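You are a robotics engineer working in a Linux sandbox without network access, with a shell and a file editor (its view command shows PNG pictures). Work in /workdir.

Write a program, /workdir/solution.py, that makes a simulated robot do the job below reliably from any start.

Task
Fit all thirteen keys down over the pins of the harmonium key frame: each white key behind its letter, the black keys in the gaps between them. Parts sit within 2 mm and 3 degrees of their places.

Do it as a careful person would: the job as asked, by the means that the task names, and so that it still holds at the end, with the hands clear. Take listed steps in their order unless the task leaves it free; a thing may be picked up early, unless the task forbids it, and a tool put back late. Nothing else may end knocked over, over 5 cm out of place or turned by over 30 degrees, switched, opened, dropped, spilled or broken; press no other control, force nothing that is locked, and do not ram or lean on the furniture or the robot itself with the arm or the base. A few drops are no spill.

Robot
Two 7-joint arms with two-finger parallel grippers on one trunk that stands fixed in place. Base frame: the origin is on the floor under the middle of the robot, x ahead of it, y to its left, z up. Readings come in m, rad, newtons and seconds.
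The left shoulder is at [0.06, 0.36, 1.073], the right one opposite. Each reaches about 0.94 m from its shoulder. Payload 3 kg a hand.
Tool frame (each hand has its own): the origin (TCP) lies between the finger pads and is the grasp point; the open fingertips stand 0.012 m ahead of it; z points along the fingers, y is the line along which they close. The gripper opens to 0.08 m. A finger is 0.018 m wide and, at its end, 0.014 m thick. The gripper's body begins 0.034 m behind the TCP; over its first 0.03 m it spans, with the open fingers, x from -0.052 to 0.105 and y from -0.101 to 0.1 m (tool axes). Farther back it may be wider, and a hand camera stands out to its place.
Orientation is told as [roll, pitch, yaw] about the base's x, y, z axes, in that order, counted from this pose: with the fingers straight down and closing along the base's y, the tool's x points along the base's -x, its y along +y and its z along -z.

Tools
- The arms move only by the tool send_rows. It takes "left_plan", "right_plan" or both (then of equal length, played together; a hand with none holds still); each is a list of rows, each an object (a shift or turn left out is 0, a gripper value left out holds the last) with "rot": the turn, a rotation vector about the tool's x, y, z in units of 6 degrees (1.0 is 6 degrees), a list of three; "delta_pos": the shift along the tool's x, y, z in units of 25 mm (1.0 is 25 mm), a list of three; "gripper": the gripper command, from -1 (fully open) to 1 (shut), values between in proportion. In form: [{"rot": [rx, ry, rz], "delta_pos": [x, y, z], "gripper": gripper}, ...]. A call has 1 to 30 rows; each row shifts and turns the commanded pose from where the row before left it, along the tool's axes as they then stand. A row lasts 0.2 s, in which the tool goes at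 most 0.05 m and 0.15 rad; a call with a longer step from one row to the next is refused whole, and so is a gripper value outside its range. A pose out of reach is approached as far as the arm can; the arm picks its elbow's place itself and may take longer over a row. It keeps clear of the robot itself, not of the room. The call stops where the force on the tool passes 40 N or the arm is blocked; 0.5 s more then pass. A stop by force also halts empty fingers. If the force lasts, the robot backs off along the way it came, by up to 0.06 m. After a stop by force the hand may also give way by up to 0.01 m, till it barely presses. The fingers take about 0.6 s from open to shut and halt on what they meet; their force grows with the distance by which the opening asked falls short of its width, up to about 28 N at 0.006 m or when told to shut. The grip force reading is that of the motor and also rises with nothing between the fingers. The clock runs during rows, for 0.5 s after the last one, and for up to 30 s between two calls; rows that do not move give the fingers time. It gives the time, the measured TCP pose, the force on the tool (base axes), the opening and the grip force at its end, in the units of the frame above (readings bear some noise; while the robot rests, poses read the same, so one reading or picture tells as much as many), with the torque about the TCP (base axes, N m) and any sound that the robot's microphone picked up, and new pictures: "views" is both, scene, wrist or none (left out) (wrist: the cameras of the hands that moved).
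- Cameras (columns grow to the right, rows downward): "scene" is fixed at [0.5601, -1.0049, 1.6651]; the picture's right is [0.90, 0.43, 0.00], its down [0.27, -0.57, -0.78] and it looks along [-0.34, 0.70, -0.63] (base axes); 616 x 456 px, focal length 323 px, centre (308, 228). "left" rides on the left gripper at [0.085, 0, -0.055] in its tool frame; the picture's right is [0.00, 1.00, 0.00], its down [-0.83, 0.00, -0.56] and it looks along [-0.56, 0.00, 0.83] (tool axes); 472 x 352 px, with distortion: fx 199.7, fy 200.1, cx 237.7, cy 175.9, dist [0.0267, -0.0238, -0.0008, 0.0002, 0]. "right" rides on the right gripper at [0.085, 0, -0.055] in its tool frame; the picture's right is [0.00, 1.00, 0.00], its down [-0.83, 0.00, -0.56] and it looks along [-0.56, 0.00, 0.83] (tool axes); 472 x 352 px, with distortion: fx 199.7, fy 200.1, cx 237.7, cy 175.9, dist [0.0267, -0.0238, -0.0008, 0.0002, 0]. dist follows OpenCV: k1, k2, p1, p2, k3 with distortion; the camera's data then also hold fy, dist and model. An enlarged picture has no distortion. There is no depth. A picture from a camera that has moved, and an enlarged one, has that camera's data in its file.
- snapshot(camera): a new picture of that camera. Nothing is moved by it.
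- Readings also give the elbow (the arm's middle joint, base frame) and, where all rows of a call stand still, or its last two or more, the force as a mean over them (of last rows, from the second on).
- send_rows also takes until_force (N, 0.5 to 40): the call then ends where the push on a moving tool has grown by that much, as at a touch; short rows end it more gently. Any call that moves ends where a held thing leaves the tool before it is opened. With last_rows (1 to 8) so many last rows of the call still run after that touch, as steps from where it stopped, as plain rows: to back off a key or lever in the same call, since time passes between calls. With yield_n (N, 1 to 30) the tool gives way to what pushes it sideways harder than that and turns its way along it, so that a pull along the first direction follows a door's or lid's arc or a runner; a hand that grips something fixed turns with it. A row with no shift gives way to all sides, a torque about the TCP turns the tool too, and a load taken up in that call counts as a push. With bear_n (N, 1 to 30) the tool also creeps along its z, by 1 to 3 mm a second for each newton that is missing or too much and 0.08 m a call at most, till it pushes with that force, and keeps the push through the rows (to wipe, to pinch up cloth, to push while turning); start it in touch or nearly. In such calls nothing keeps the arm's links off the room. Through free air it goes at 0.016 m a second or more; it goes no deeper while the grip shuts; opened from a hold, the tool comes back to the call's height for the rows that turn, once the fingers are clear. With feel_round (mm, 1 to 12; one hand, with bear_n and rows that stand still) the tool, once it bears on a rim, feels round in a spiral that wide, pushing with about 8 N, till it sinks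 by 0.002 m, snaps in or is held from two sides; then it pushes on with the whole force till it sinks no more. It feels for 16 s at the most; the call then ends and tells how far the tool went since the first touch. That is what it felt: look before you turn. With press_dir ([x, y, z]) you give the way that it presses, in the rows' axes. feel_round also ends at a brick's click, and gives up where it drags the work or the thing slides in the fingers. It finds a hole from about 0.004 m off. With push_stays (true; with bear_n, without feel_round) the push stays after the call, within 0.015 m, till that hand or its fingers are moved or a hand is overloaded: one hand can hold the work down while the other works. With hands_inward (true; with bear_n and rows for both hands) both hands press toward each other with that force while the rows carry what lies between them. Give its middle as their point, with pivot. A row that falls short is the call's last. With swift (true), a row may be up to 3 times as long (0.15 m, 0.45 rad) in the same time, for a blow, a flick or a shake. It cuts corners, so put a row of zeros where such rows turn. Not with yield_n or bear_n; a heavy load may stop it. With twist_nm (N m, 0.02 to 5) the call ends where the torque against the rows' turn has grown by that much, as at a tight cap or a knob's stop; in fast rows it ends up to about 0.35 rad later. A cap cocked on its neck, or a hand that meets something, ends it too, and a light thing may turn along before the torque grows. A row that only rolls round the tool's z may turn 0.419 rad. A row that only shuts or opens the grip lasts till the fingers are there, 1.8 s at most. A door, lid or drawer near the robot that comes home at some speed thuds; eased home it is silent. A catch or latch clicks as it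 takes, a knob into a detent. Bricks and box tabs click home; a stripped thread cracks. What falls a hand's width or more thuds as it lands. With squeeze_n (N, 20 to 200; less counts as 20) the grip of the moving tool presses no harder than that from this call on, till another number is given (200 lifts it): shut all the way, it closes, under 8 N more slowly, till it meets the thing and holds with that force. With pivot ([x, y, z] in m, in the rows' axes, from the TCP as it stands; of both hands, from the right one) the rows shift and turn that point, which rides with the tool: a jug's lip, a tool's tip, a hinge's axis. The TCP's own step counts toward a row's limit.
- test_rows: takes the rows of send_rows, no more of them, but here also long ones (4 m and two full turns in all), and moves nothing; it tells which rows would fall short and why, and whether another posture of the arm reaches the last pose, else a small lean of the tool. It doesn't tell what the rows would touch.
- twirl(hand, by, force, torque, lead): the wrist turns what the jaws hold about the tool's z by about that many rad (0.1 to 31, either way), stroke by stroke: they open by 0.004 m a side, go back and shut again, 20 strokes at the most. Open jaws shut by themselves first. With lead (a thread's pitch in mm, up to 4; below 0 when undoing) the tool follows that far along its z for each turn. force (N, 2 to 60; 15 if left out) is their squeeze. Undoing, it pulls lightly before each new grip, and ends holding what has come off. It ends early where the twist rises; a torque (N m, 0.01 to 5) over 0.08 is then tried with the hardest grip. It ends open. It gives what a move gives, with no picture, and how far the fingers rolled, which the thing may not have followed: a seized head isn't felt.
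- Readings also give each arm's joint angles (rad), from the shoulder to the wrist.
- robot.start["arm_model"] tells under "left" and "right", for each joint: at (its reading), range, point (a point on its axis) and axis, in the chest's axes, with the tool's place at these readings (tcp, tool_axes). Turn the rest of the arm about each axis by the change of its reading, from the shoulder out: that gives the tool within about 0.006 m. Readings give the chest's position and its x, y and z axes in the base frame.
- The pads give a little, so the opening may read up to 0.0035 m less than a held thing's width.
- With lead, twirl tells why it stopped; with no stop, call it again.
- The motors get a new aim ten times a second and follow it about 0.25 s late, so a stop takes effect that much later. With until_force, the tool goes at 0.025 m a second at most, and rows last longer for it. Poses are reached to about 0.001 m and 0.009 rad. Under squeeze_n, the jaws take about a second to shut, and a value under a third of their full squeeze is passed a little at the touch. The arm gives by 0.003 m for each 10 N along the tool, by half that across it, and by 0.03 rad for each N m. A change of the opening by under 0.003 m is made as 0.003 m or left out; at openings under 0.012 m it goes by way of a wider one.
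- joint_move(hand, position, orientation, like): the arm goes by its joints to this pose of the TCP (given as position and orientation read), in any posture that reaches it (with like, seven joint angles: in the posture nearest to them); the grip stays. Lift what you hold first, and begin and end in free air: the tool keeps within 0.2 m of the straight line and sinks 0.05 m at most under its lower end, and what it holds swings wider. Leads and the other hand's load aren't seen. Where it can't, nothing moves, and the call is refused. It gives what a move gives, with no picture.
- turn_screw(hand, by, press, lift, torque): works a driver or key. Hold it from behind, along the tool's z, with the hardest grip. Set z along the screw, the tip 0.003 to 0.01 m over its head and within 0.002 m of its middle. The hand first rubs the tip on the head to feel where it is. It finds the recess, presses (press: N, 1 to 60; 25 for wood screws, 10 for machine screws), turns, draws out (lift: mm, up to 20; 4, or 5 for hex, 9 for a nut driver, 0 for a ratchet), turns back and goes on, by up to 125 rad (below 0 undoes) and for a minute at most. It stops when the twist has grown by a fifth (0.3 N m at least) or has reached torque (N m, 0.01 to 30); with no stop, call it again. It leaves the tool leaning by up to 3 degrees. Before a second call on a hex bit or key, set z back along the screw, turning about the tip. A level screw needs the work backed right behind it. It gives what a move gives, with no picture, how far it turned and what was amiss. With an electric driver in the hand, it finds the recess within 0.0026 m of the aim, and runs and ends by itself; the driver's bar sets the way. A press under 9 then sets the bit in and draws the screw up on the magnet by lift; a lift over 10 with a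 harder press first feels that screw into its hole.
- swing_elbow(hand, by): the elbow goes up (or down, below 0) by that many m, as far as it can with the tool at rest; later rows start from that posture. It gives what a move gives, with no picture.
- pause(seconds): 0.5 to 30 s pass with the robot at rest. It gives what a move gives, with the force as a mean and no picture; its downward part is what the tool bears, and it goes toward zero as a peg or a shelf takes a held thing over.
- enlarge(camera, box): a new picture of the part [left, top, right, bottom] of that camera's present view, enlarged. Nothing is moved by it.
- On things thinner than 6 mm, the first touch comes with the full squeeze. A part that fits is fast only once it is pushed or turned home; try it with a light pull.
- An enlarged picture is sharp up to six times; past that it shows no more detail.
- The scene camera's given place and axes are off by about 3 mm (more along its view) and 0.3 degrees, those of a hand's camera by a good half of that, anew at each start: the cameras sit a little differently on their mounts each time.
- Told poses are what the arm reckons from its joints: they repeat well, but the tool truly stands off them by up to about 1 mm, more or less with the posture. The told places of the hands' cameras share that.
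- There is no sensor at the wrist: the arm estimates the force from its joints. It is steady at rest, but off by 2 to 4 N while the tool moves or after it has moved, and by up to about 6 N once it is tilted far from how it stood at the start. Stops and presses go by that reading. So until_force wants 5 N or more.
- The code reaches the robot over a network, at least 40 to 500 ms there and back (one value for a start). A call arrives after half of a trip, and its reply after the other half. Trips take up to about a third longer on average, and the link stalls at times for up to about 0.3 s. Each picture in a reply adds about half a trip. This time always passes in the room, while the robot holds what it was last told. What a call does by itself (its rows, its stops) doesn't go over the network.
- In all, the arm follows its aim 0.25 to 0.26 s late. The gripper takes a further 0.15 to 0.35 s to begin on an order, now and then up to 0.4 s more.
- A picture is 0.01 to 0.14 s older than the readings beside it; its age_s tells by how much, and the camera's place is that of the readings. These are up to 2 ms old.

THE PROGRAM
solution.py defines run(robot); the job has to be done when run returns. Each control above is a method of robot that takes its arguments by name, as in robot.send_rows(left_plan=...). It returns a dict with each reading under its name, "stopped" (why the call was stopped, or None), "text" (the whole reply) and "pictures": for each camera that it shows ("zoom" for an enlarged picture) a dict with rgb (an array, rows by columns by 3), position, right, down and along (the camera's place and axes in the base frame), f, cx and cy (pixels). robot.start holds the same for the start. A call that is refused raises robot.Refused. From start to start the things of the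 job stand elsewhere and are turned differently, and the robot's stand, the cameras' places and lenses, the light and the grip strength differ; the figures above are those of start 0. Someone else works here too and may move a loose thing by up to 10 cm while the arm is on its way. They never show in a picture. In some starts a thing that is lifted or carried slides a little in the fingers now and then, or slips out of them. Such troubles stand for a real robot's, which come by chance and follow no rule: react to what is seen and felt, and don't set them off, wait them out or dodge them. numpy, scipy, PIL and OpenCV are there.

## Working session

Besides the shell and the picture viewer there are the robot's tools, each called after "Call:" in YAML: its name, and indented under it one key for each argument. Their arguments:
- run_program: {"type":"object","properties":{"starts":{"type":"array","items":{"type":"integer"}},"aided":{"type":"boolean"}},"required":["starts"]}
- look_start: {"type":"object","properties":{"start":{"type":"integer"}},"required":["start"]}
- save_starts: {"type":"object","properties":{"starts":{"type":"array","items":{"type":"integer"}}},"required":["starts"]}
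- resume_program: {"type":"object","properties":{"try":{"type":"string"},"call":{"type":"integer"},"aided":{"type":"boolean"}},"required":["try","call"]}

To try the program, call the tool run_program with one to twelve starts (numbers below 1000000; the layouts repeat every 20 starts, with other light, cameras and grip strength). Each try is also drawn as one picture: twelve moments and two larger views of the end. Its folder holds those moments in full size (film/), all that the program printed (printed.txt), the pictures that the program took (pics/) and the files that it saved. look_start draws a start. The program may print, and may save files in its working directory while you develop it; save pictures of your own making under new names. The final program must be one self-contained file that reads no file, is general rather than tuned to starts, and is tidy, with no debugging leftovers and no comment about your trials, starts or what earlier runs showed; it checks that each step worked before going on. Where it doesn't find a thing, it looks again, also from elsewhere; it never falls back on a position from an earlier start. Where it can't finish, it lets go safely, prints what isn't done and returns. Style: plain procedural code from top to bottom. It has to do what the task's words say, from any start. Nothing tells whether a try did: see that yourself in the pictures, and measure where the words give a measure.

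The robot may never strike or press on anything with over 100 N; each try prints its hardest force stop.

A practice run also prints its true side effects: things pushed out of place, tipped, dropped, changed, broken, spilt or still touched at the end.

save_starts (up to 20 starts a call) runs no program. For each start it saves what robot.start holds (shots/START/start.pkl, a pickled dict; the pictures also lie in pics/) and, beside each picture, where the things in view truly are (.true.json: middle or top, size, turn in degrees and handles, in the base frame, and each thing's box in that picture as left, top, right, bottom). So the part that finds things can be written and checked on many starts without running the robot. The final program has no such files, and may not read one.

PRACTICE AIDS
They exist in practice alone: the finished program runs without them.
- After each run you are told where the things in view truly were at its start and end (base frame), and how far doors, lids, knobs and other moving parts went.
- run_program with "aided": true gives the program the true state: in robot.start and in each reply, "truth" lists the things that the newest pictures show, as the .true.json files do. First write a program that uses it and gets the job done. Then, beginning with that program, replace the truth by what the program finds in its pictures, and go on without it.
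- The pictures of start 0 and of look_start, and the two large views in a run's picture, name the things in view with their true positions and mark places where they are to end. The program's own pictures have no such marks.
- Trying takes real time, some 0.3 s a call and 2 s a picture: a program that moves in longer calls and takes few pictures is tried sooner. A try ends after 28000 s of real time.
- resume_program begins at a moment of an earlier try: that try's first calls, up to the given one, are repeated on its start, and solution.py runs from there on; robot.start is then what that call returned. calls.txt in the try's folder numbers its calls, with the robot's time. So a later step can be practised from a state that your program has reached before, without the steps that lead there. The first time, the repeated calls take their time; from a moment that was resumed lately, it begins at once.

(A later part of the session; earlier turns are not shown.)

Call:
run_program:
  starts: [1,6,13,15,17,20,26,33]
  aided: true

```text
start 1: the program ran to its end; ended at 263 s after 138 calls; force stops 0; side effects: none; picture: runs/008_start1/film.png
truly, at the start (base frame, m): harmonium key frame middle [0.603, 0.006, 0.826], turned -86.0 degrees; white low c key middle [0.614, -0.243, 0.81], turned -94.0 degrees; black key middle [0.65, 0.199, 0.816], turned -90.0 degrees; white d key middle [0.597, -0.424, 0.81], turned -93.0 degrees; black key middle [0.649, -0.201, 0.816], turned -91.0 degrees; white e key middle [0.675, 0.353, 0.81], turned -94.0 degrees; white f key middle [0.703, 0.444, 0.81], turned -92.0 degrees; black key middle [0.62, 0.404, 0.816], turned -91.0 degrees; white g key middle [0.681, 0.153, 0.81], turned -92.0 degrees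; black key middle [0.646, -0.37, 0.816], turned -89.0 degrees; white a key middle [0.628, -0.155, 0.81], turned -92.0 degrees; black key middle [0.644, 0.302, 0.816], turned -89.0 degrees; white b key middle [0.646, -0.301, 0.81], turned -95.0 degrees; white high c key middle [0.614, 0.243, 0.81], turned -91.0 degrees; music box lid middle [0.867, 0.045, 0.882], turned to -0.0 degrees (shut 0.0, open 100.0); walnut music box middle [0.87, 0.045, 0.837], turned -90.0 degrees
truly, at the end (base frame, m): harmonium key frame middle [0.603, 0.008, 0.826], turned -86.0 degrees; white low c key middle [0.605, 0.09, 0.837], turned -86.0 degrees; black key middle [0.636, 0.014, 0.843], turned -86.0 degrees; white d key middle [0.607, 0.067, 0.837], turned -86.0 degrees; black key middle [0.637, -0.013, 0.843], turned -86.0 degrees; white e key middle [0.608, 0.044, 0.837], turned -86.0 degrees; white f key middle [0.61, 0.02, 0.837], turned -86.0 degrees; black key middle [0.632, 0.083, 0.843], turned -86.0 degrees; white g key middle [0.612, -0.003, 0.837], turned -86.0 degrees; black key middle [0.64, -0.04, 0.843], turned -86.0 degrees; white a key middle [0.614, -0.026, 0.837], turned -86.0 degrees; black key middle [0.633, 0.054, 0.843], turned -85.0 degrees; white b key middle [0.615, -0.05, 0.837], turned -86.0 degrees; white high c key middle [0.617, -0.074, 0.837], turned -86.0 degrees; plant jug middle [0.834, -0.135, 0.86], turned 0.0 degrees; music box lid middle [0.867, 0.045, 0.882], turned to -0.0 degrees (shut 0.0, open 100.0)
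truly, parts that move: music box lid turns from 0 (shut) to 100 (open) degrees: -0 at the start, -0 to -0 on the way, -0 at the end; lighter trigger slides from 0 (shut) to 3 (open) mm: -0 at the start, -0 to -0 on the way, -0 at the end; typewriter space bar slides from 0 (shut) to 10 (open) mm: -0 at the start, -0 to -0 on the way, -0 at the end; typewriter comma key slides from 0 (shut) to 12 (open) mm: -0 at the start, -0 to -0 on the way, -0 at the end; typewriter M key slides from 0 (shut) to 12 (open) mm: -0 at the start, -0 to -0 on the way, -0 at the end; typewriter V key slides from 0 (shut) to 12 (open) mm: -0 at the start, -0 to -0 on the way, -0 at the end; typewriter C key slides from 0 (shut) to 12 (open) mm: -0 at the start, -0 to -0 on the way, -0 at the end; typewriter stop key slides from 0 (shut) to 12 (open) mm: -0 at the start, -0 to -0 on the way, -0 at the end

start 6: the program ran to its end; ended at 296 s after 138 calls; force stops 0; side effects: none; picture: runs/008_start6/film.png
truly, at the start (base frame, m): harmonium key frame middle [0.637, -0.052, 0.826], turned -90.0 degrees; white low c key middle [0.608, -0.29, 0.81], turned -87.0 degrees; black key middle [0.667, 0.153, 0.816], turned -90.0 degrees; white d key middle [0.619, -0.463, 0.81], turned -89.0 degrees; black key middle [0.646, -0.246, 0.816], turned -86.0 degrees; white e key middle [0.657, 0.282, 0.81], turned -91.0 degrees; white f key middle [0.647, 0.391, 0.81], turned -96.0 degrees; black key middle [0.675, 0.331, 0.816], turned -80.0 degrees; white g key middle [0.648, 0.099, 0.81], turned -85.0 degrees; black key middle [0.672, -0.418, 0.816], turned -96.0 degrees; white a key middle [0.638, -0.196, 0.81], turned -91.0 degrees; black key middle [0.634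, 0.235, 0.816], turned -88.0 degrees; white b key middle [0.639, -0.356, 0.81], turned -86.0 degrees; white high c key middle [0.632, 0.195, 0.81], turned -88.0 degrees; lighter trigger middle [0.775, -0.352, 0.83], slid to -0.0 (shut 0.0, open 0.003); long gas lighter middle [0.775, -0.384, 0.812], turned -90.0 degrees
truly, at the end (base frame, m): harmonium key frame middle [0.638, -0.052, 0.826], turned -90.0 degrees; white low c key middle [0.645, 0.03, 0.837], turned -90.0 degrees; black key middle [0.67, -0.048, 0.843], turned -89.0 degrees; white d key middle [0.646, 0.007, 0.837], turned -90.0 degrees; black key middle [0.671, -0.075, 0.843], turned -90.0 degrees; white e key middle [0.646, -0.017, 0.837], turned -90.0 degrees; white f key middle [0.646, -0.04, 0.837], turned -90.0 degrees; black key middle [0.671, 0.021, 0.843], turned -90.0 degrees; white g key middle [0.646, -0.064, 0.837], turned -90.0 degrees; black key middle [0.671, -0.103, 0.843], turned -90.0 degrees; white a key middle [0.646, -0.088, 0.837], turned -90.0 degrees; black key middle [0.671, -0.008, 0.843], turned -90.0 degrees; white b key middle [0.646, -0.111, 0.837], turned -90.0 degrees; white high c key middle [0.646, -0.135, 0.837], turned -90.0 degrees; music box lid middle [0.867, -0.005, 0.882], turned to -0.0 degrees (shut 0.0, open 100.0); plant jug middle [0.833, -0.185, 0.86], turned 0.0 degrees
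truly, parts that move: lighter trigger slides from 0 (shut) to 3 (open) mm: -0 at the start, -0 to -0 on the way, -0 at the end; music box lid turns from 0 (shut) to 100 (open) degrees: -0 at the start, -0 to -0 on the way, -0 at the end; typewriter space bar slides from 0 (shut) to 10 (open) mm: -0 at the start, -0 to -0 on the way, -0 at the end; typewriter comma key slides from 0 (shut) to 12 (open) mm: -0 at the start, -0 to -0 on the way, -0 at the end; typewriter V key slides from 0 (shut) to 12 (open) mm: -0 at the start, -0 to -0 on the way, -0 at the end; music box crank turns from 0 (shut) to 360 (open) degrees: -0 at the start, -0 to -0 on the way, -0 at the end; typewriter stop key slides from 0 (shut) to 12 (open) mm: -0 at the start, -0 to -0 on the way, -0 at the end; typewriter N key slides from 0 (shut) to 12 (open) mm: -0 at the start, -0 to -0 on the way, -0 at the end

start 13: the program ran to its end; ended at 314 s after 138 calls; force stops 0; side effects: none; picture: runs/008_start13/film.png
truly, at the start (base frame, m): harmonium key frame middle [0.639, -0.049, 0.826], turned -85.0 degrees; white low c key middle [0.638, -0.305, 0.81], turned -89.0 degrees; black key middle [0.656, 0.155, 0.816], turned -92.0 degrees; white d key middle [0.602, -0.461, 0.81], turned -95.0 degrees; black key middle [0.636, -0.264, 0.816], turned -87.0 degrees; white e key middle [0.649, 0.294, 0.81], turned -89.0 degrees; white f key middle [0.604, 0.423, 0.81], turned -95.0 degrees; black key middle [0.742, 0.358, 0.816], turned -90.0 degrees; white g key middle [0.585, 0.105, 0.81], turned -88.0 degrees; black key middle [0.587, -0.407, 0.816], turned -89.0 degrees; white a key middle [0.622, -0.21, 0.81], turned -93.0 degrees; black key middle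 [0.632, 0.239, 0.816], turned -89.0 degrees; white b key middle [0.595, -0.347, 0.81], turned -90.0 degrees; white high c key middle [0.66, 0.202, 0.81], turned -88.0 degrees; music box lid middle [0.867, -0.005, 0.882], turned to -0.0 degrees (shut 0.0, open 100.0); lighter trigger middle [0.775, -0.352, 0.83], slid to -0.0 (shut 0.0, open 0.003)
truly, at the end (base frame, m): harmonium key frame middle [0.639, -0.049, 0.826], turned -85.0 degrees; white low c key middle [0.638, 0.034, 0.837], turned -85.0 degrees; black key middle [0.672, -0.042, 0.843], turned -85.0 degrees; white d key middle [0.641, 0.01, 0.837], turned -85.0 degrees; black key middle [0.675, -0.069, 0.843], turned -85.0 degrees; white e key middle [0.643, -0.013, 0.837], turned -85.0 degrees; white f key middle [0.645, -0.036, 0.837], turned -84.0 degrees; black key middle [0.665, 0.027, 0.843], turned -84.0 degrees; white g key middle [0.647, -0.06, 0.837], turned -85.0 degrees; black key middle [0.677, -0.096, 0.843], turned -84.0 degrees; white a key middle [0.65, -0.083, 0.837], turned -85.0 degrees; black key middle [0.668, -0.001, 0.843], turned -85.0 degrees; white b key middle [0.653, -0.106, 0.837], turned -85.0 degrees; white high c key middle [0.655, -0.13, 0.837], turned -85.0 degrees; plant jug middle [0.833, -0.185, 0.86], turned 0.0 degrees; music box lid middle [0.867, -0.005, 0.882], turned to -0.0 degrees (shut 0.0, open 100.0)
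truly, parts that move: music box lid turns from 0 (shut) to 100 (open) degrees: -0 at the start, -0 to -0 on the way, -0 at the end; lighter trigger slides from 0 (shut) to 3 (open) mm: -0 at the start, -0 to -0 on the way, -0 at the end; typewriter space bar slides from 0 (shut) to 10 (open) mm: -0 at the start, -0 to -0 on the way, -0 at the end; typewriter comma key slides from 0 (shut) to 12 (open) mm: -0 at the start, -0 to -0 on the way, -0 at the end; music box crank turns from 0 (shut) to 360 (open) degrees: -0 at the start, -0 to -0 on the way, -0 at the end; typewriter stop key slides from 0 (shut) to 12 (open) mm: -0 at the start, -0 to -0 on the way, -0 at the end; typewriter B key slides from 0 (shut) to 12 (open) mm: -0 at the start, -0 to -0 on the way, -0 at the end

start 15: the program ran to its end; ended at 262 s after 138 calls; force stops 0; side effects: none; picture: runs/008_start15/film.png
truly, at the start (base frame, m): harmonium key frame middle [0.607, 0.053, 0.826], turned -90.0 degrees; white low c key middle [0.61, -0.187, 0.81], turned -89.0 degrees; black key middle [0.59, 0.243, 0.816], turned -89.0 degrees; white d key middle [0.595, -0.364, 0.81], turned -87.0 degrees; black key middle [0.667, -0.149, 0.816], turned -91.0 degrees; white e key middle [0.69, 0.402, 0.81], turned -90.0 degrees; white f key middle [0.604, 0.482, 0.81], turned -88.0 degrees; black key middle [0.652, 0.44, 0.816], turned -94.0 degrees; white g key middle [0.648, 0.198, 0.81], turned -84.0 degrees; black key middle [0.62, -0.318, 0.816], turned -95.0 degrees; white a key middle [0.598, -0.102, 0.81], turned -95.0 degrees; black key middle [0.636, 0.351, 0.816], turned -88.0 degrees; white b key middle [0.638, -0.25, 0.81], turned -93.0 degrees; white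 high c key middle [0.695, 0.297, 0.81], turned -94.0 degrees; lighter trigger middle [0.775, -0.252, 0.83], slid to -0.0 (shut 0.0, open 0.003); long gas lighter middle [0.775, -0.284, 0.812], turned -90.0 degrees
truly, at the end (base frame, m): harmonium key frame middle [0.607, 0.053, 0.826], turned -90.0 degrees; white low c key middle [0.615, 0.135, 0.837], turned -90.0 degrees; black key middle [0.641, 0.057, 0.843], turned -90.0 degrees; white d key middle [0.615, 0.112, 0.837], turned -90.0 degrees; black key middle [0.641, 0.03, 0.843], turned -90.0 degrees; white e key middle [0.615, 0.089, 0.837], turned -90.0 degrees; white f key middle [0.614, 0.065, 0.837], turned -90.0 degrees; black key middle [0.64, 0.127, 0.843], turned -90.0 degrees; white g key middle [0.615, 0.041, 0.837], turned -90.0 degrees; black key middle [0.641, 0.002, 0.843], turned -90.0 degrees; white a key middle [0.616, 0.018, 0.837], turned -90.0 degrees; black key middle [0.64, 0.098, 0.843], turned -89.0 degrees; white b key middle [0.615, -0.005, 0.837], turned -90.0 degrees; white high c key middle [0.617, -0.029, 0.837], turned -90.0 degrees; plant jug middle [0.834, -0.085, 0.86], turned 0.0 degrees; music box lid middle [0.867, 0.095, 0.882], turned to -0.0 degrees (shut 0.0, open 100.0)
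truly, parts that move: lighter trigger slides from 0 (shut) to 3 (open) mm: -0 at the start, -0 to -0 on the way, -0 at the end; typewriter space bar slides from 0 (shut) to 10 (open) mm: -0 at the start, -0 to -0 on the way, -0 at the end; music box lid turns from 0 (shut) to 100 (open) degrees: -0 at the start, -0 to -0 on the way, -0 at the end; typewriter comma key slides from 0 (shut) to 12 (open) mm: -0 at the start, -0 to -0 on the way, -0 at the end; typewriter V key slides from 0 (shut) to 12 (open) mm: -0 at the start, -0 to -0 on the way, -0 at the end; music box crank turns from 0 (shut) to 360 (open) degrees: -0 at the start, -0 to -0 on the way, -0 at the end; typewriter stop key slides from 0 (shut) to 12 (open) mm: -0 at the start, -0 to -0 on the way, -0 at the end; typewriter N key slides from 0 (shut) to 12 (open) mm: -0 at the start, -0 to -0 on the way, -0 at the end

start 17: the program ran to its end; ended at 256 s after 138 calls; force stops 0; side effects: none; picture: runs/008_start17/film.png
truly, at the start (base frame, m): harmonium key frame middle [0.61, -0.049, 0.826], turned -88.0 degrees; white low c key middle [0.611, -0.299, 0.81], turned -86.0 degrees; black key middle [0.673, 0.149, 0.816], turned -92.0 degrees; white d key middle [0.613, -0.454, 0.81], turned -86.0 degrees; black key middle [0.649, -0.251, 0.816], turned -91.0 degrees; white e key middle [0.702, 0.299, 0.81], turned -86.0 degrees; white f key middle [0.651, 0.442, 0.81], turned -61.0 degrees; black key middle [0.626, 0.359, 0.816], turned -89.0 degrees; white g key middle [0.632, 0.098, 0.81], turned -86.0 degrees; black key middle [0.608, -0.409, 0.816], turned -95.0 degrees; white a key middle [0.585, -0.202, 0.81], turned -83.0 degrees; black key middle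 [0.647, 0.247, 0.816], turned -90.0 degrees; white b key middle [0.604, -0.353, 0.81], turned -95.0 degrees; white high c key middle [0.673, 0.203, 0.81], turned -96.0 degrees; music box lid middle [0.867, -0.005, 0.882], turned to -0.0 degrees (shut 0.0, open 100.0)
truly, at the end (base frame, m): harmonium key frame middle [0.61, -0.049, 0.826], turned -87.0 degrees; white low c key middle [0.614, 0.033, 0.837], turned -87.0 degrees; black key middle [0.643, -0.044, 0.843], turned -88.0 degrees; white d key middle [0.615, 0.01, 0.837], turned -87.0 degrees; black key middle [0.645, -0.072, 0.843], turned -87.0 degrees; white e key middle [0.616, -0.014, 0.837], turned -87.0 degrees; white f key middle [0.617, -0.037, 0.837], turned -87.0 degrees; black key middle [0.64, 0.025, 0.843], turned -88.0 degrees; white g key middle [0.618, -0.061, 0.837], turned -87.0 degrees; black key middle [0.646, -0.099, 0.843], turned -87.0 degrees; white a key middle [0.62, -0.084, 0.837], turned -88.0 degrees; black key middle [0.641, -0.004, 0.843], turned -88.0 degrees; white b key middle [0.621, -0.108, 0.837], turned -88.0 degrees; white high c key middle [0.621, -0.131, 0.837], turned -88.0 degrees; plant jug middle [0.834, -0.185, 0.86], turned 0.0 degrees; music box lid middle [0.867, -0.005, 0.882], turned to -0.0 degrees (shut 0.0, open 100.0)
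truly, parts that move: music box lid turns from 0 (shut) to 100 (open) degrees: -0 at the start, -0 to -0 on the way, -0 at the end; typewriter space bar slides from 0 (shut) to 10 (open) mm: -0 at the start, -0 to -0 on the way, -0 at the end; typewriter X key slides from 0 (shut) to 12 (open) mm: -0 at the start, -0 to -0 on the way, -0 at the end; lighter trigger slides from 0 (shut) to 3 (open) mm: -0 at the start, -0 to -0 on the way, -0 at the end; typewriter comma key slides from 0 (shut) to 12 (open) mm: -0 at the start, -0 to -0 on the way, -0 at the end; typewriter C key slides from 0 (shut) to 12 (open) mm: -0 at the start, -0 to -0 on the way, -0 at the end; music box crank turns from 0 (shut) to 360 (open) degrees: -0 at the start, -0 to -0 on the way, -0 at the end; typewriter stop key slides from 0 (shut) to 12 (open) mm: -0 at the start, -0 to -0 on the way, -0 at the end

start 20: the program ran to its end; ended at 285 s after 138 calls; force stops 0; side effects: none; picture: runs/008_start20/film.png
truly, at the start (base frame, m): harmonium key frame middle [0.598, -0.044, 0.826], turned -92.0 degrees; white low c key middle [0.626, -0.298, 0.81], turned -90.0 degrees; black key middle [0.713, 0.147, 0.816], turned -92.0 degrees; white d key middle [0.591, -0.456, 0.81], turned -90.0 degrees; black key middle [0.649, -0.251, 0.816], turned -91.0 degrees; white e key middle [0.637, 0.309, 0.81], turned -89.0 degrees; white f key middle [0.697, 0.408, 0.81], turned -77.0 degrees; black key middle [0.645, 0.344, 0.816], turned -90.0 degrees; white g key middle [0.612, 0.106, 0.81], turned -90.0 degrees; black key middle [0.587, -0.394, 0.816], turned -102.0 degrees; white a key middle [0.602, -0.203, 0.81], turned -94.0 degrees; black key middle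 [0.639, 0.245, 0.816], turned -75.0 degrees; white b key middle [0.627, -0.341, 0.81], turned -90.0 degrees; white high c key middle [0.666, 0.186, 0.81], turned -92.0 degrees; lighter trigger middle [0.775, -0.352, 0.83], slid to -0.0 (shut 0.0, open 0.003); long gas lighter middle [0.775, -0.384, 0.812], turned -90.0 degrees
truly, at the end (base frame, m): harmonium key frame middle [0.598, -0.044, 0.826], turned -92.0 degrees; white low c key middle [0.609, 0.038, 0.837], turned -92.0 degrees; black key middle [0.632, -0.041, 0.843], turned -91.0 degrees; white d key middle [0.608, 0.015, 0.837], turned -91.0 degrees; black key middle [0.631, -0.068, 0.843], turned -92.0 degrees; white e key middle [0.607, -0.008, 0.837], turned -91.0 degrees; white f key middle [0.607, -0.032, 0.837], turned -91.0 degrees; black key middle [0.633, 0.029, 0.843], turned -91.0 degrees; white g key middle [0.605, -0.056, 0.837], turned -92.0 degrees; black key middle [0.634, -0.107, 0.858], turned -89.0 degrees; white a key middle [0.606, -0.079, 0.837], turned -92.0 degrees; black key middle [0.633, -0.001, 0.843], turned -92.0 degrees; white b key middle [0.605, -0.103, 0.837], turned -92.0 degrees; white high c key middle [0.604, -0.126, 0.837], turned -91.0 degrees; music box lid middle [0.867, -0.005, 0.882], turned to -0.0 degrees (shut 0.0, open 100.0); plant jug middle [0.834, -0.185, 0.86], turned 0.0 degrees
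truly, parts that move: lighter trigger slides from 0 (shut) to 3 (open) mm: -0 at the start, -0 to -0 on the way, -0 at the end; typewriter space bar slides from 0 (shut) to 10 (open) mm: -0 at the start, -0 to -0 on the way, -0 at the end; music box lid turns from 0 (shut) to 100 (open) degrees: -0 at the start, -0 to -0 on the way, -0 at the end; typewriter Z key slides from 0 (shut) to 12 (open) mm: -0 at the start, -0 to -0 on the way, -0 at the end; typewriter C key slides from 0 (shut) to 12 (open) mm: -0 at the start, -0 to -0 on the way, -0 at the end; music box crank turns from 0 (shut) to 360 (open) degrees: -0 at the start, -0 to -0 on the way, -0 at the end; typewriter stop key slides from 0 (shut) to 12 (open) mm: -0 at the start, -0 to -0 on the way, -0 at the end; typewriter N key slides from 0 (shut) to 12 (open) mm: -0 at the start, -0 to -0 on the way, -0 at the end

start 26: the program ran to its end; ended at 296 s after 138 calls; force stops 0; side effects: none; picture: runs/008_start26/film.png
truly, at the start (base frame, m): harmonium key frame middle [0.637, -0.052, 0.826], turned -90.0 degrees; white low c key middle [0.608, -0.29, 0.81], turned -87.0 degrees; black key middle [0.667, 0.153, 0.816], turned -90.0 degrees; white d key middle [0.619, -0.463, 0.81], turned -89.0 degrees; black key middle [0.646, -0.246, 0.816], turned -86.0 degrees; white e key middle [0.657, 0.282, 0.81], turned -91.0 degrees; white f key middle [0.647, 0.391, 0.81], turned -96.0 degrees; black key middle [0.675, 0.331, 0.816], turned -80.0 degrees; white g key middle [0.648, 0.099, 0.81], turned -85.0 degrees; black key middle [0.672, -0.418, 0.816], turned -96.0 degrees; white a key middle [0.638, -0.196, 0.81], turned -91.0 degrees; black key middle [0.634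, 0.235, 0.816], turned -88.0 degrees; white b key middle [0.639, -0.356, 0.81], turned -86.0 degrees; white high c key middle [0.632, 0.195, 0.81], turned -88.0 degrees; music box lid middle [0.867, -0.005, 0.882], turned to -0.0 degrees (shut 0.0, open 100.0); typewriter stop key middle [0.882, 0.258, 0.848], slid to -0.0 (shut 0.0, open 0.012)
truly, at the end (base frame, m): harmonium key frame middle [0.638, -0.048, 0.826], turned -90.0 degrees; white low c key middle [0.646, 0.034, 0.837], turned -90.0 degrees; black key middle [0.67, -0.045, 0.843], turned -90.0 degrees; white d key middle [0.645, 0.01, 0.837], turned -90.0 degrees; black key middle [0.671, -0.072, 0.843], turned -90.0 degrees; white e key middle [0.646, -0.013, 0.837], turned -90.0 degrees; white f key middle [0.645, -0.037, 0.837], turned -90.0 degrees; black key middle [0.671, 0.025, 0.843], turned -90.0 degrees; white g key middle [0.646, -0.06, 0.837], turned -90.0 degrees; black key middle [0.67, -0.099, 0.843], turned -90.0 degrees; white a key middle [0.646, -0.083, 0.837], turned -90.0 degrees; black key middle [0.671, -0.004, 0.843], turned -90.0 degrees; white b key middle [0.646, -0.107, 0.837], turned -90.0 degrees; white high c key middle [0.646, -0.13, 0.837], turned -90.0 degrees; music box lid middle [0.867, -0.005, 0.882], turned to -0.0 degrees (shut 0.0, open 100.0); plant jug middle [0.833, -0.185, 0.86], turned 0.0 degrees
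truly, parts that move: music box lid turns from 0 (shut) to 100 (open) degrees: -0 at the start, -0 to -0 on the way, -0 at the end; typewriter stop key slides from 0 (shut) to 12 (open) mm: -0 at the start, -0 to -0 on the way, -0 at the end; typewriter space bar slides from 0 (shut) to 10 (open) mm: -0 at the start, -0 to -0 on the way, -0 at the end; typewriter X key slides from 0 (shut) to 12 (open) mm: -0 at the start, -0 to -0 on the way, -0 at the end; lighter trigger slides from 0 (shut) to 3 (open) mm: -0 at the start, -0 to -0 on the way, -0 at the end; typewriter comma key slides from 0 (shut) to 12 (open) mm: -0 at the start, -0 to -0 on the way, -0 at the end; typewriter B key slides from 0 (shut) to 12 (open) mm: -0 at the start, -0 to -0 on the way, -0 at the end; music box crank turns from 0 (shut) to 360 (open) degrees: -0 at the start, -0 to -0 on the way, -0 at the end

start 33: the program ran to its end; ended at 292 s after 138 calls; force stops 0; side effects: none; picture: runs/008_start33/film.png
truly, at the start (base frame, m): harmonium key frame middle [0.639, -0.049, 0.826], turned -85.0 degrees; white low c key middle [0.638, -0.305, 0.81], turned -89.0 degrees; black key middle [0.656, 0.155, 0.816], turned -92.0 degrees; white d key middle [0.602, -0.461, 0.81], turned -95.0 degrees; black key middle [0.637, -0.264, 0.816], turned -87.0 degrees; white e key middle [0.648, 0.294, 0.81], turned -89.0 degrees; white f key middle [0.604, 0.424, 0.81], turned -95.0 degrees; black key middle [0.742, 0.358, 0.816], turned -90.0 degrees; white g key middle [0.585, 0.105, 0.81], turned -88.0 degrees; black key middle [0.587, -0.406, 0.816], turned -89.0 degrees; white a key middle [0.622, -0.21, 0.81], turned -93.0 degrees; black key middle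 [0.632, 0.24, 0.816], turned -89.0 degrees; white b key middle [0.595, -0.347, 0.81], turned -90.0 degrees; white high c key middle [0.66, 0.202, 0.81], turned -88.0 degrees; lighter trigger middle [0.775, -0.352, 0.83], slid to -0.0 (shut 0.0, open 0.003); long gas lighter middle [0.775, -0.384, 0.812], turned -90.0 degrees
truly, at the end (base frame, m): harmonium key frame middle [0.639, -0.049, 0.826], turned -85.0 degrees; white low c key middle [0.639, 0.034, 0.837], turned -85.0 degrees; black key middle [0.671, -0.041, 0.843], turned -85.0 degrees; white d key middle [0.642, 0.011, 0.837], turned -85.0 degrees; black key middle [0.674, -0.069, 0.843], turned -85.0 degrees; white e key middle [0.644, -0.013, 0.837], turned -85.0 degrees; white f key middle [0.647, -0.036, 0.837], turned -85.0 degrees; black key middle [0.665, 0.027, 0.843], turned -85.0 degrees; white g key middle [0.648, -0.06, 0.837], turned -84.0 degrees; black key middle [0.677, -0.096, 0.843], turned -84.0 degrees; white a key middle [0.65, -0.083, 0.837], turned -85.0 degrees; black key middle [0.668, -0.002, 0.843], turned -85.0 degrees; white b key middle [0.652, -0.106, 0.837], turned -85.0 degrees; white high c key middle [0.654, -0.13, 0.837], turned -85.0 degrees; plant jug middle [0.834, -0.185, 0.86], turned 0.0 degrees; music box lid middle [0.867, -0.005, 0.882], turned to -0.0 degrees (shut 0.0, open 100.0)
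truly, parts that move: lighter trigger slides from 0 (shut) to 3 (open) mm: -0 at the start, -0 to -0 on the way, -0 at the end; typewriter space bar slides from 0 (shut) to 10 (open) mm: -0 at the start, -0 to -0 on the way, -0 at the end; music box lid turns from 0 (shut) to 100 (open) degrees: -0 at the start, -0 to -0 on the way, -0 at the end; typewriter stop key slides from 0 (shut) to 12 (open) mm: -0 at the start, -0 to -0 on the way, -0 at the end; music box crank turns from 0 (shut) to 360 (open) degrees: -0 at the start, -0 to -0 on the way, -0 at the end; typewriter B key slides from 0 (shut) to 12 (open) mm: -0 at the start, -0 to -0 on the way, -0 at the end
```

```bash
cd /workdir; for d in runs/0{08,09,10,11,12,13,14,15}_*; do echo == $d; grep -E "TRUTH|STOP|width (end )?0\.00" $d/log.txt | cut -c1-150 | head -12; done
```

```text
== runs/008_start1
      TRUTH 0.0 black key [0.649, -0.201, 0.816] -91.0 0
      TRUTH 0.0 black key [0.62, 0.404, 0.816] -91.0 0
      TRUTH 0.0 black key [0.646, -0.37, 0.816] -89.0 0
      TRUTH 0.0 black key [0.644, 0.302, 0.816] -89.0 0
== runs/008_start13
      TRUTH 0.0 black key [0.636, -0.264, 0.816] -87.0 0
      TRUTH 0.0 black key [0.742, 0.358, 0.816] -90.0 0
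      TRUTH 0.0 black key [0.587, -0.407, 0.816] -89.0 0
      TRUTH 0.0 black key [0.632, 0.239, 0.816] -89.0 0
== runs/008_start15
      TRUTH 0.0 black key [0.667, -0.149, 0.816] -91.0 0
      TRUTH 0.0 black key [0.652, 0.44, 0.816] -94.0 0
      TRUTH 0.0 black key [0.62, -0.318, 0.816] -95.0 0
      TRUTH 0.0 black key [0.636, 0.351, 0.816] -88.0 0
== runs/008_start17
      TRUTH 0.0 black key [0.649, -0.251, 0.816] -91.0 0
      TRUTH 0.0 black key [0.626, 0.359, 0.816] -89.0 0
      TRUTH 0.0 black key [0.608, -0.409, 0.816] -95.0 0
      TRUTH 0.0 black key [0.647, 0.247, 0.816] -90.0 0
      TRUTH 76.5 white f key [0.618, -0.038, 0.865] -88.0 4
      TRUTH 250.3 black key [0.646, -0.098, 0.863] -87.0 5
   STOP stopped in row 6 (right hand): the force on the tool changed by as much as was asked; the commanded pose now lies on the row's line, as far al
== runs/008_start20
      TRUTH 0.0 black key [0.649, -0.251, 0.816] -91.0 0
      TRUTH 0.0 black key [0.645, 0.344, 0.816] -90.0 0
      TRUTH 0.0 black key [0.587, -0.394, 0.816] -102.0 0
      TRUTH 0.0 black key [0.639, 0.245, 0.816] -75.0 0
   STOP stopped in row 4 (right hand): the force on the tool changed by as much as was asked; the commanded pose now lies on the row's line, as far al
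      TRUTH 282.1 black key [0.634, -0.107, 0.858] -89.0 61
== runs/008_start26
      TRUTH 0.0 black key [0.646, -0.246, 0.816] -86.0 0
      TRUTH 0.0 black key [0.675, 0.331, 0.816] -80.0 0
      TRUTH 0.0 black key [0.672, -0.418, 0.816] -96.0 0
      TRUTH 0.0 black key [0.634, 0.235, 0.816] -88.0 0
   STOP stopped in row 9 (right hand): the force on the tool changed by as much as was asked; the commanded pose now lies on the row's line, as far al
   STOP stopped in row 8 (right hand): the force on the tool changed by as much as was asked; the commanded pose now lies on the row's line, as far al
== runs/008_start33
      TRUTH 0.0 black key [0.637, -0.264, 0.816] -87.0 0
      TRUTH 0.0 black key [0.742, 0.358, 0.816] -90.0 0
      TRUTH 0.0 black key [0.587, -0.406, 0.816] -89.0 0
      TRUTH 0.0 black key [0.632, 0.24, 0.816] -89.0 0
== runs/008_start6
      TRUTH 0.0 black key [0.646, -0.246, 0.816] -86.0 0
      TRUTH 0.0 black key [0.675, 0.331, 0.816] -80.0 0
      TRUTH 0.0 black key [0.672, -0.418, 0.816] -96.0 0
      TRUTH 0.0 black key [0.634, 0.235, 0.816] -88.0 0
== runs/009_*
== runs/010_*
== runs/011_*
== runs/012_*
== runs/013_*
== runs/014_*
== runs/015_*grep: runs/009_*/log.txt: No such file or directory
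grep: runs/010_*/log.txt: No such file or directory
grep: runs/011_*/log.txt: No such file or directory
grep: runs/012_*/log.txt: No such file or directory
grep: runs/013_*/log.txt: No such file or directory
grep: runs/014_*/log.txt: No such file or directory
grep: runs/015_*/log.txt: No such file or directory
```

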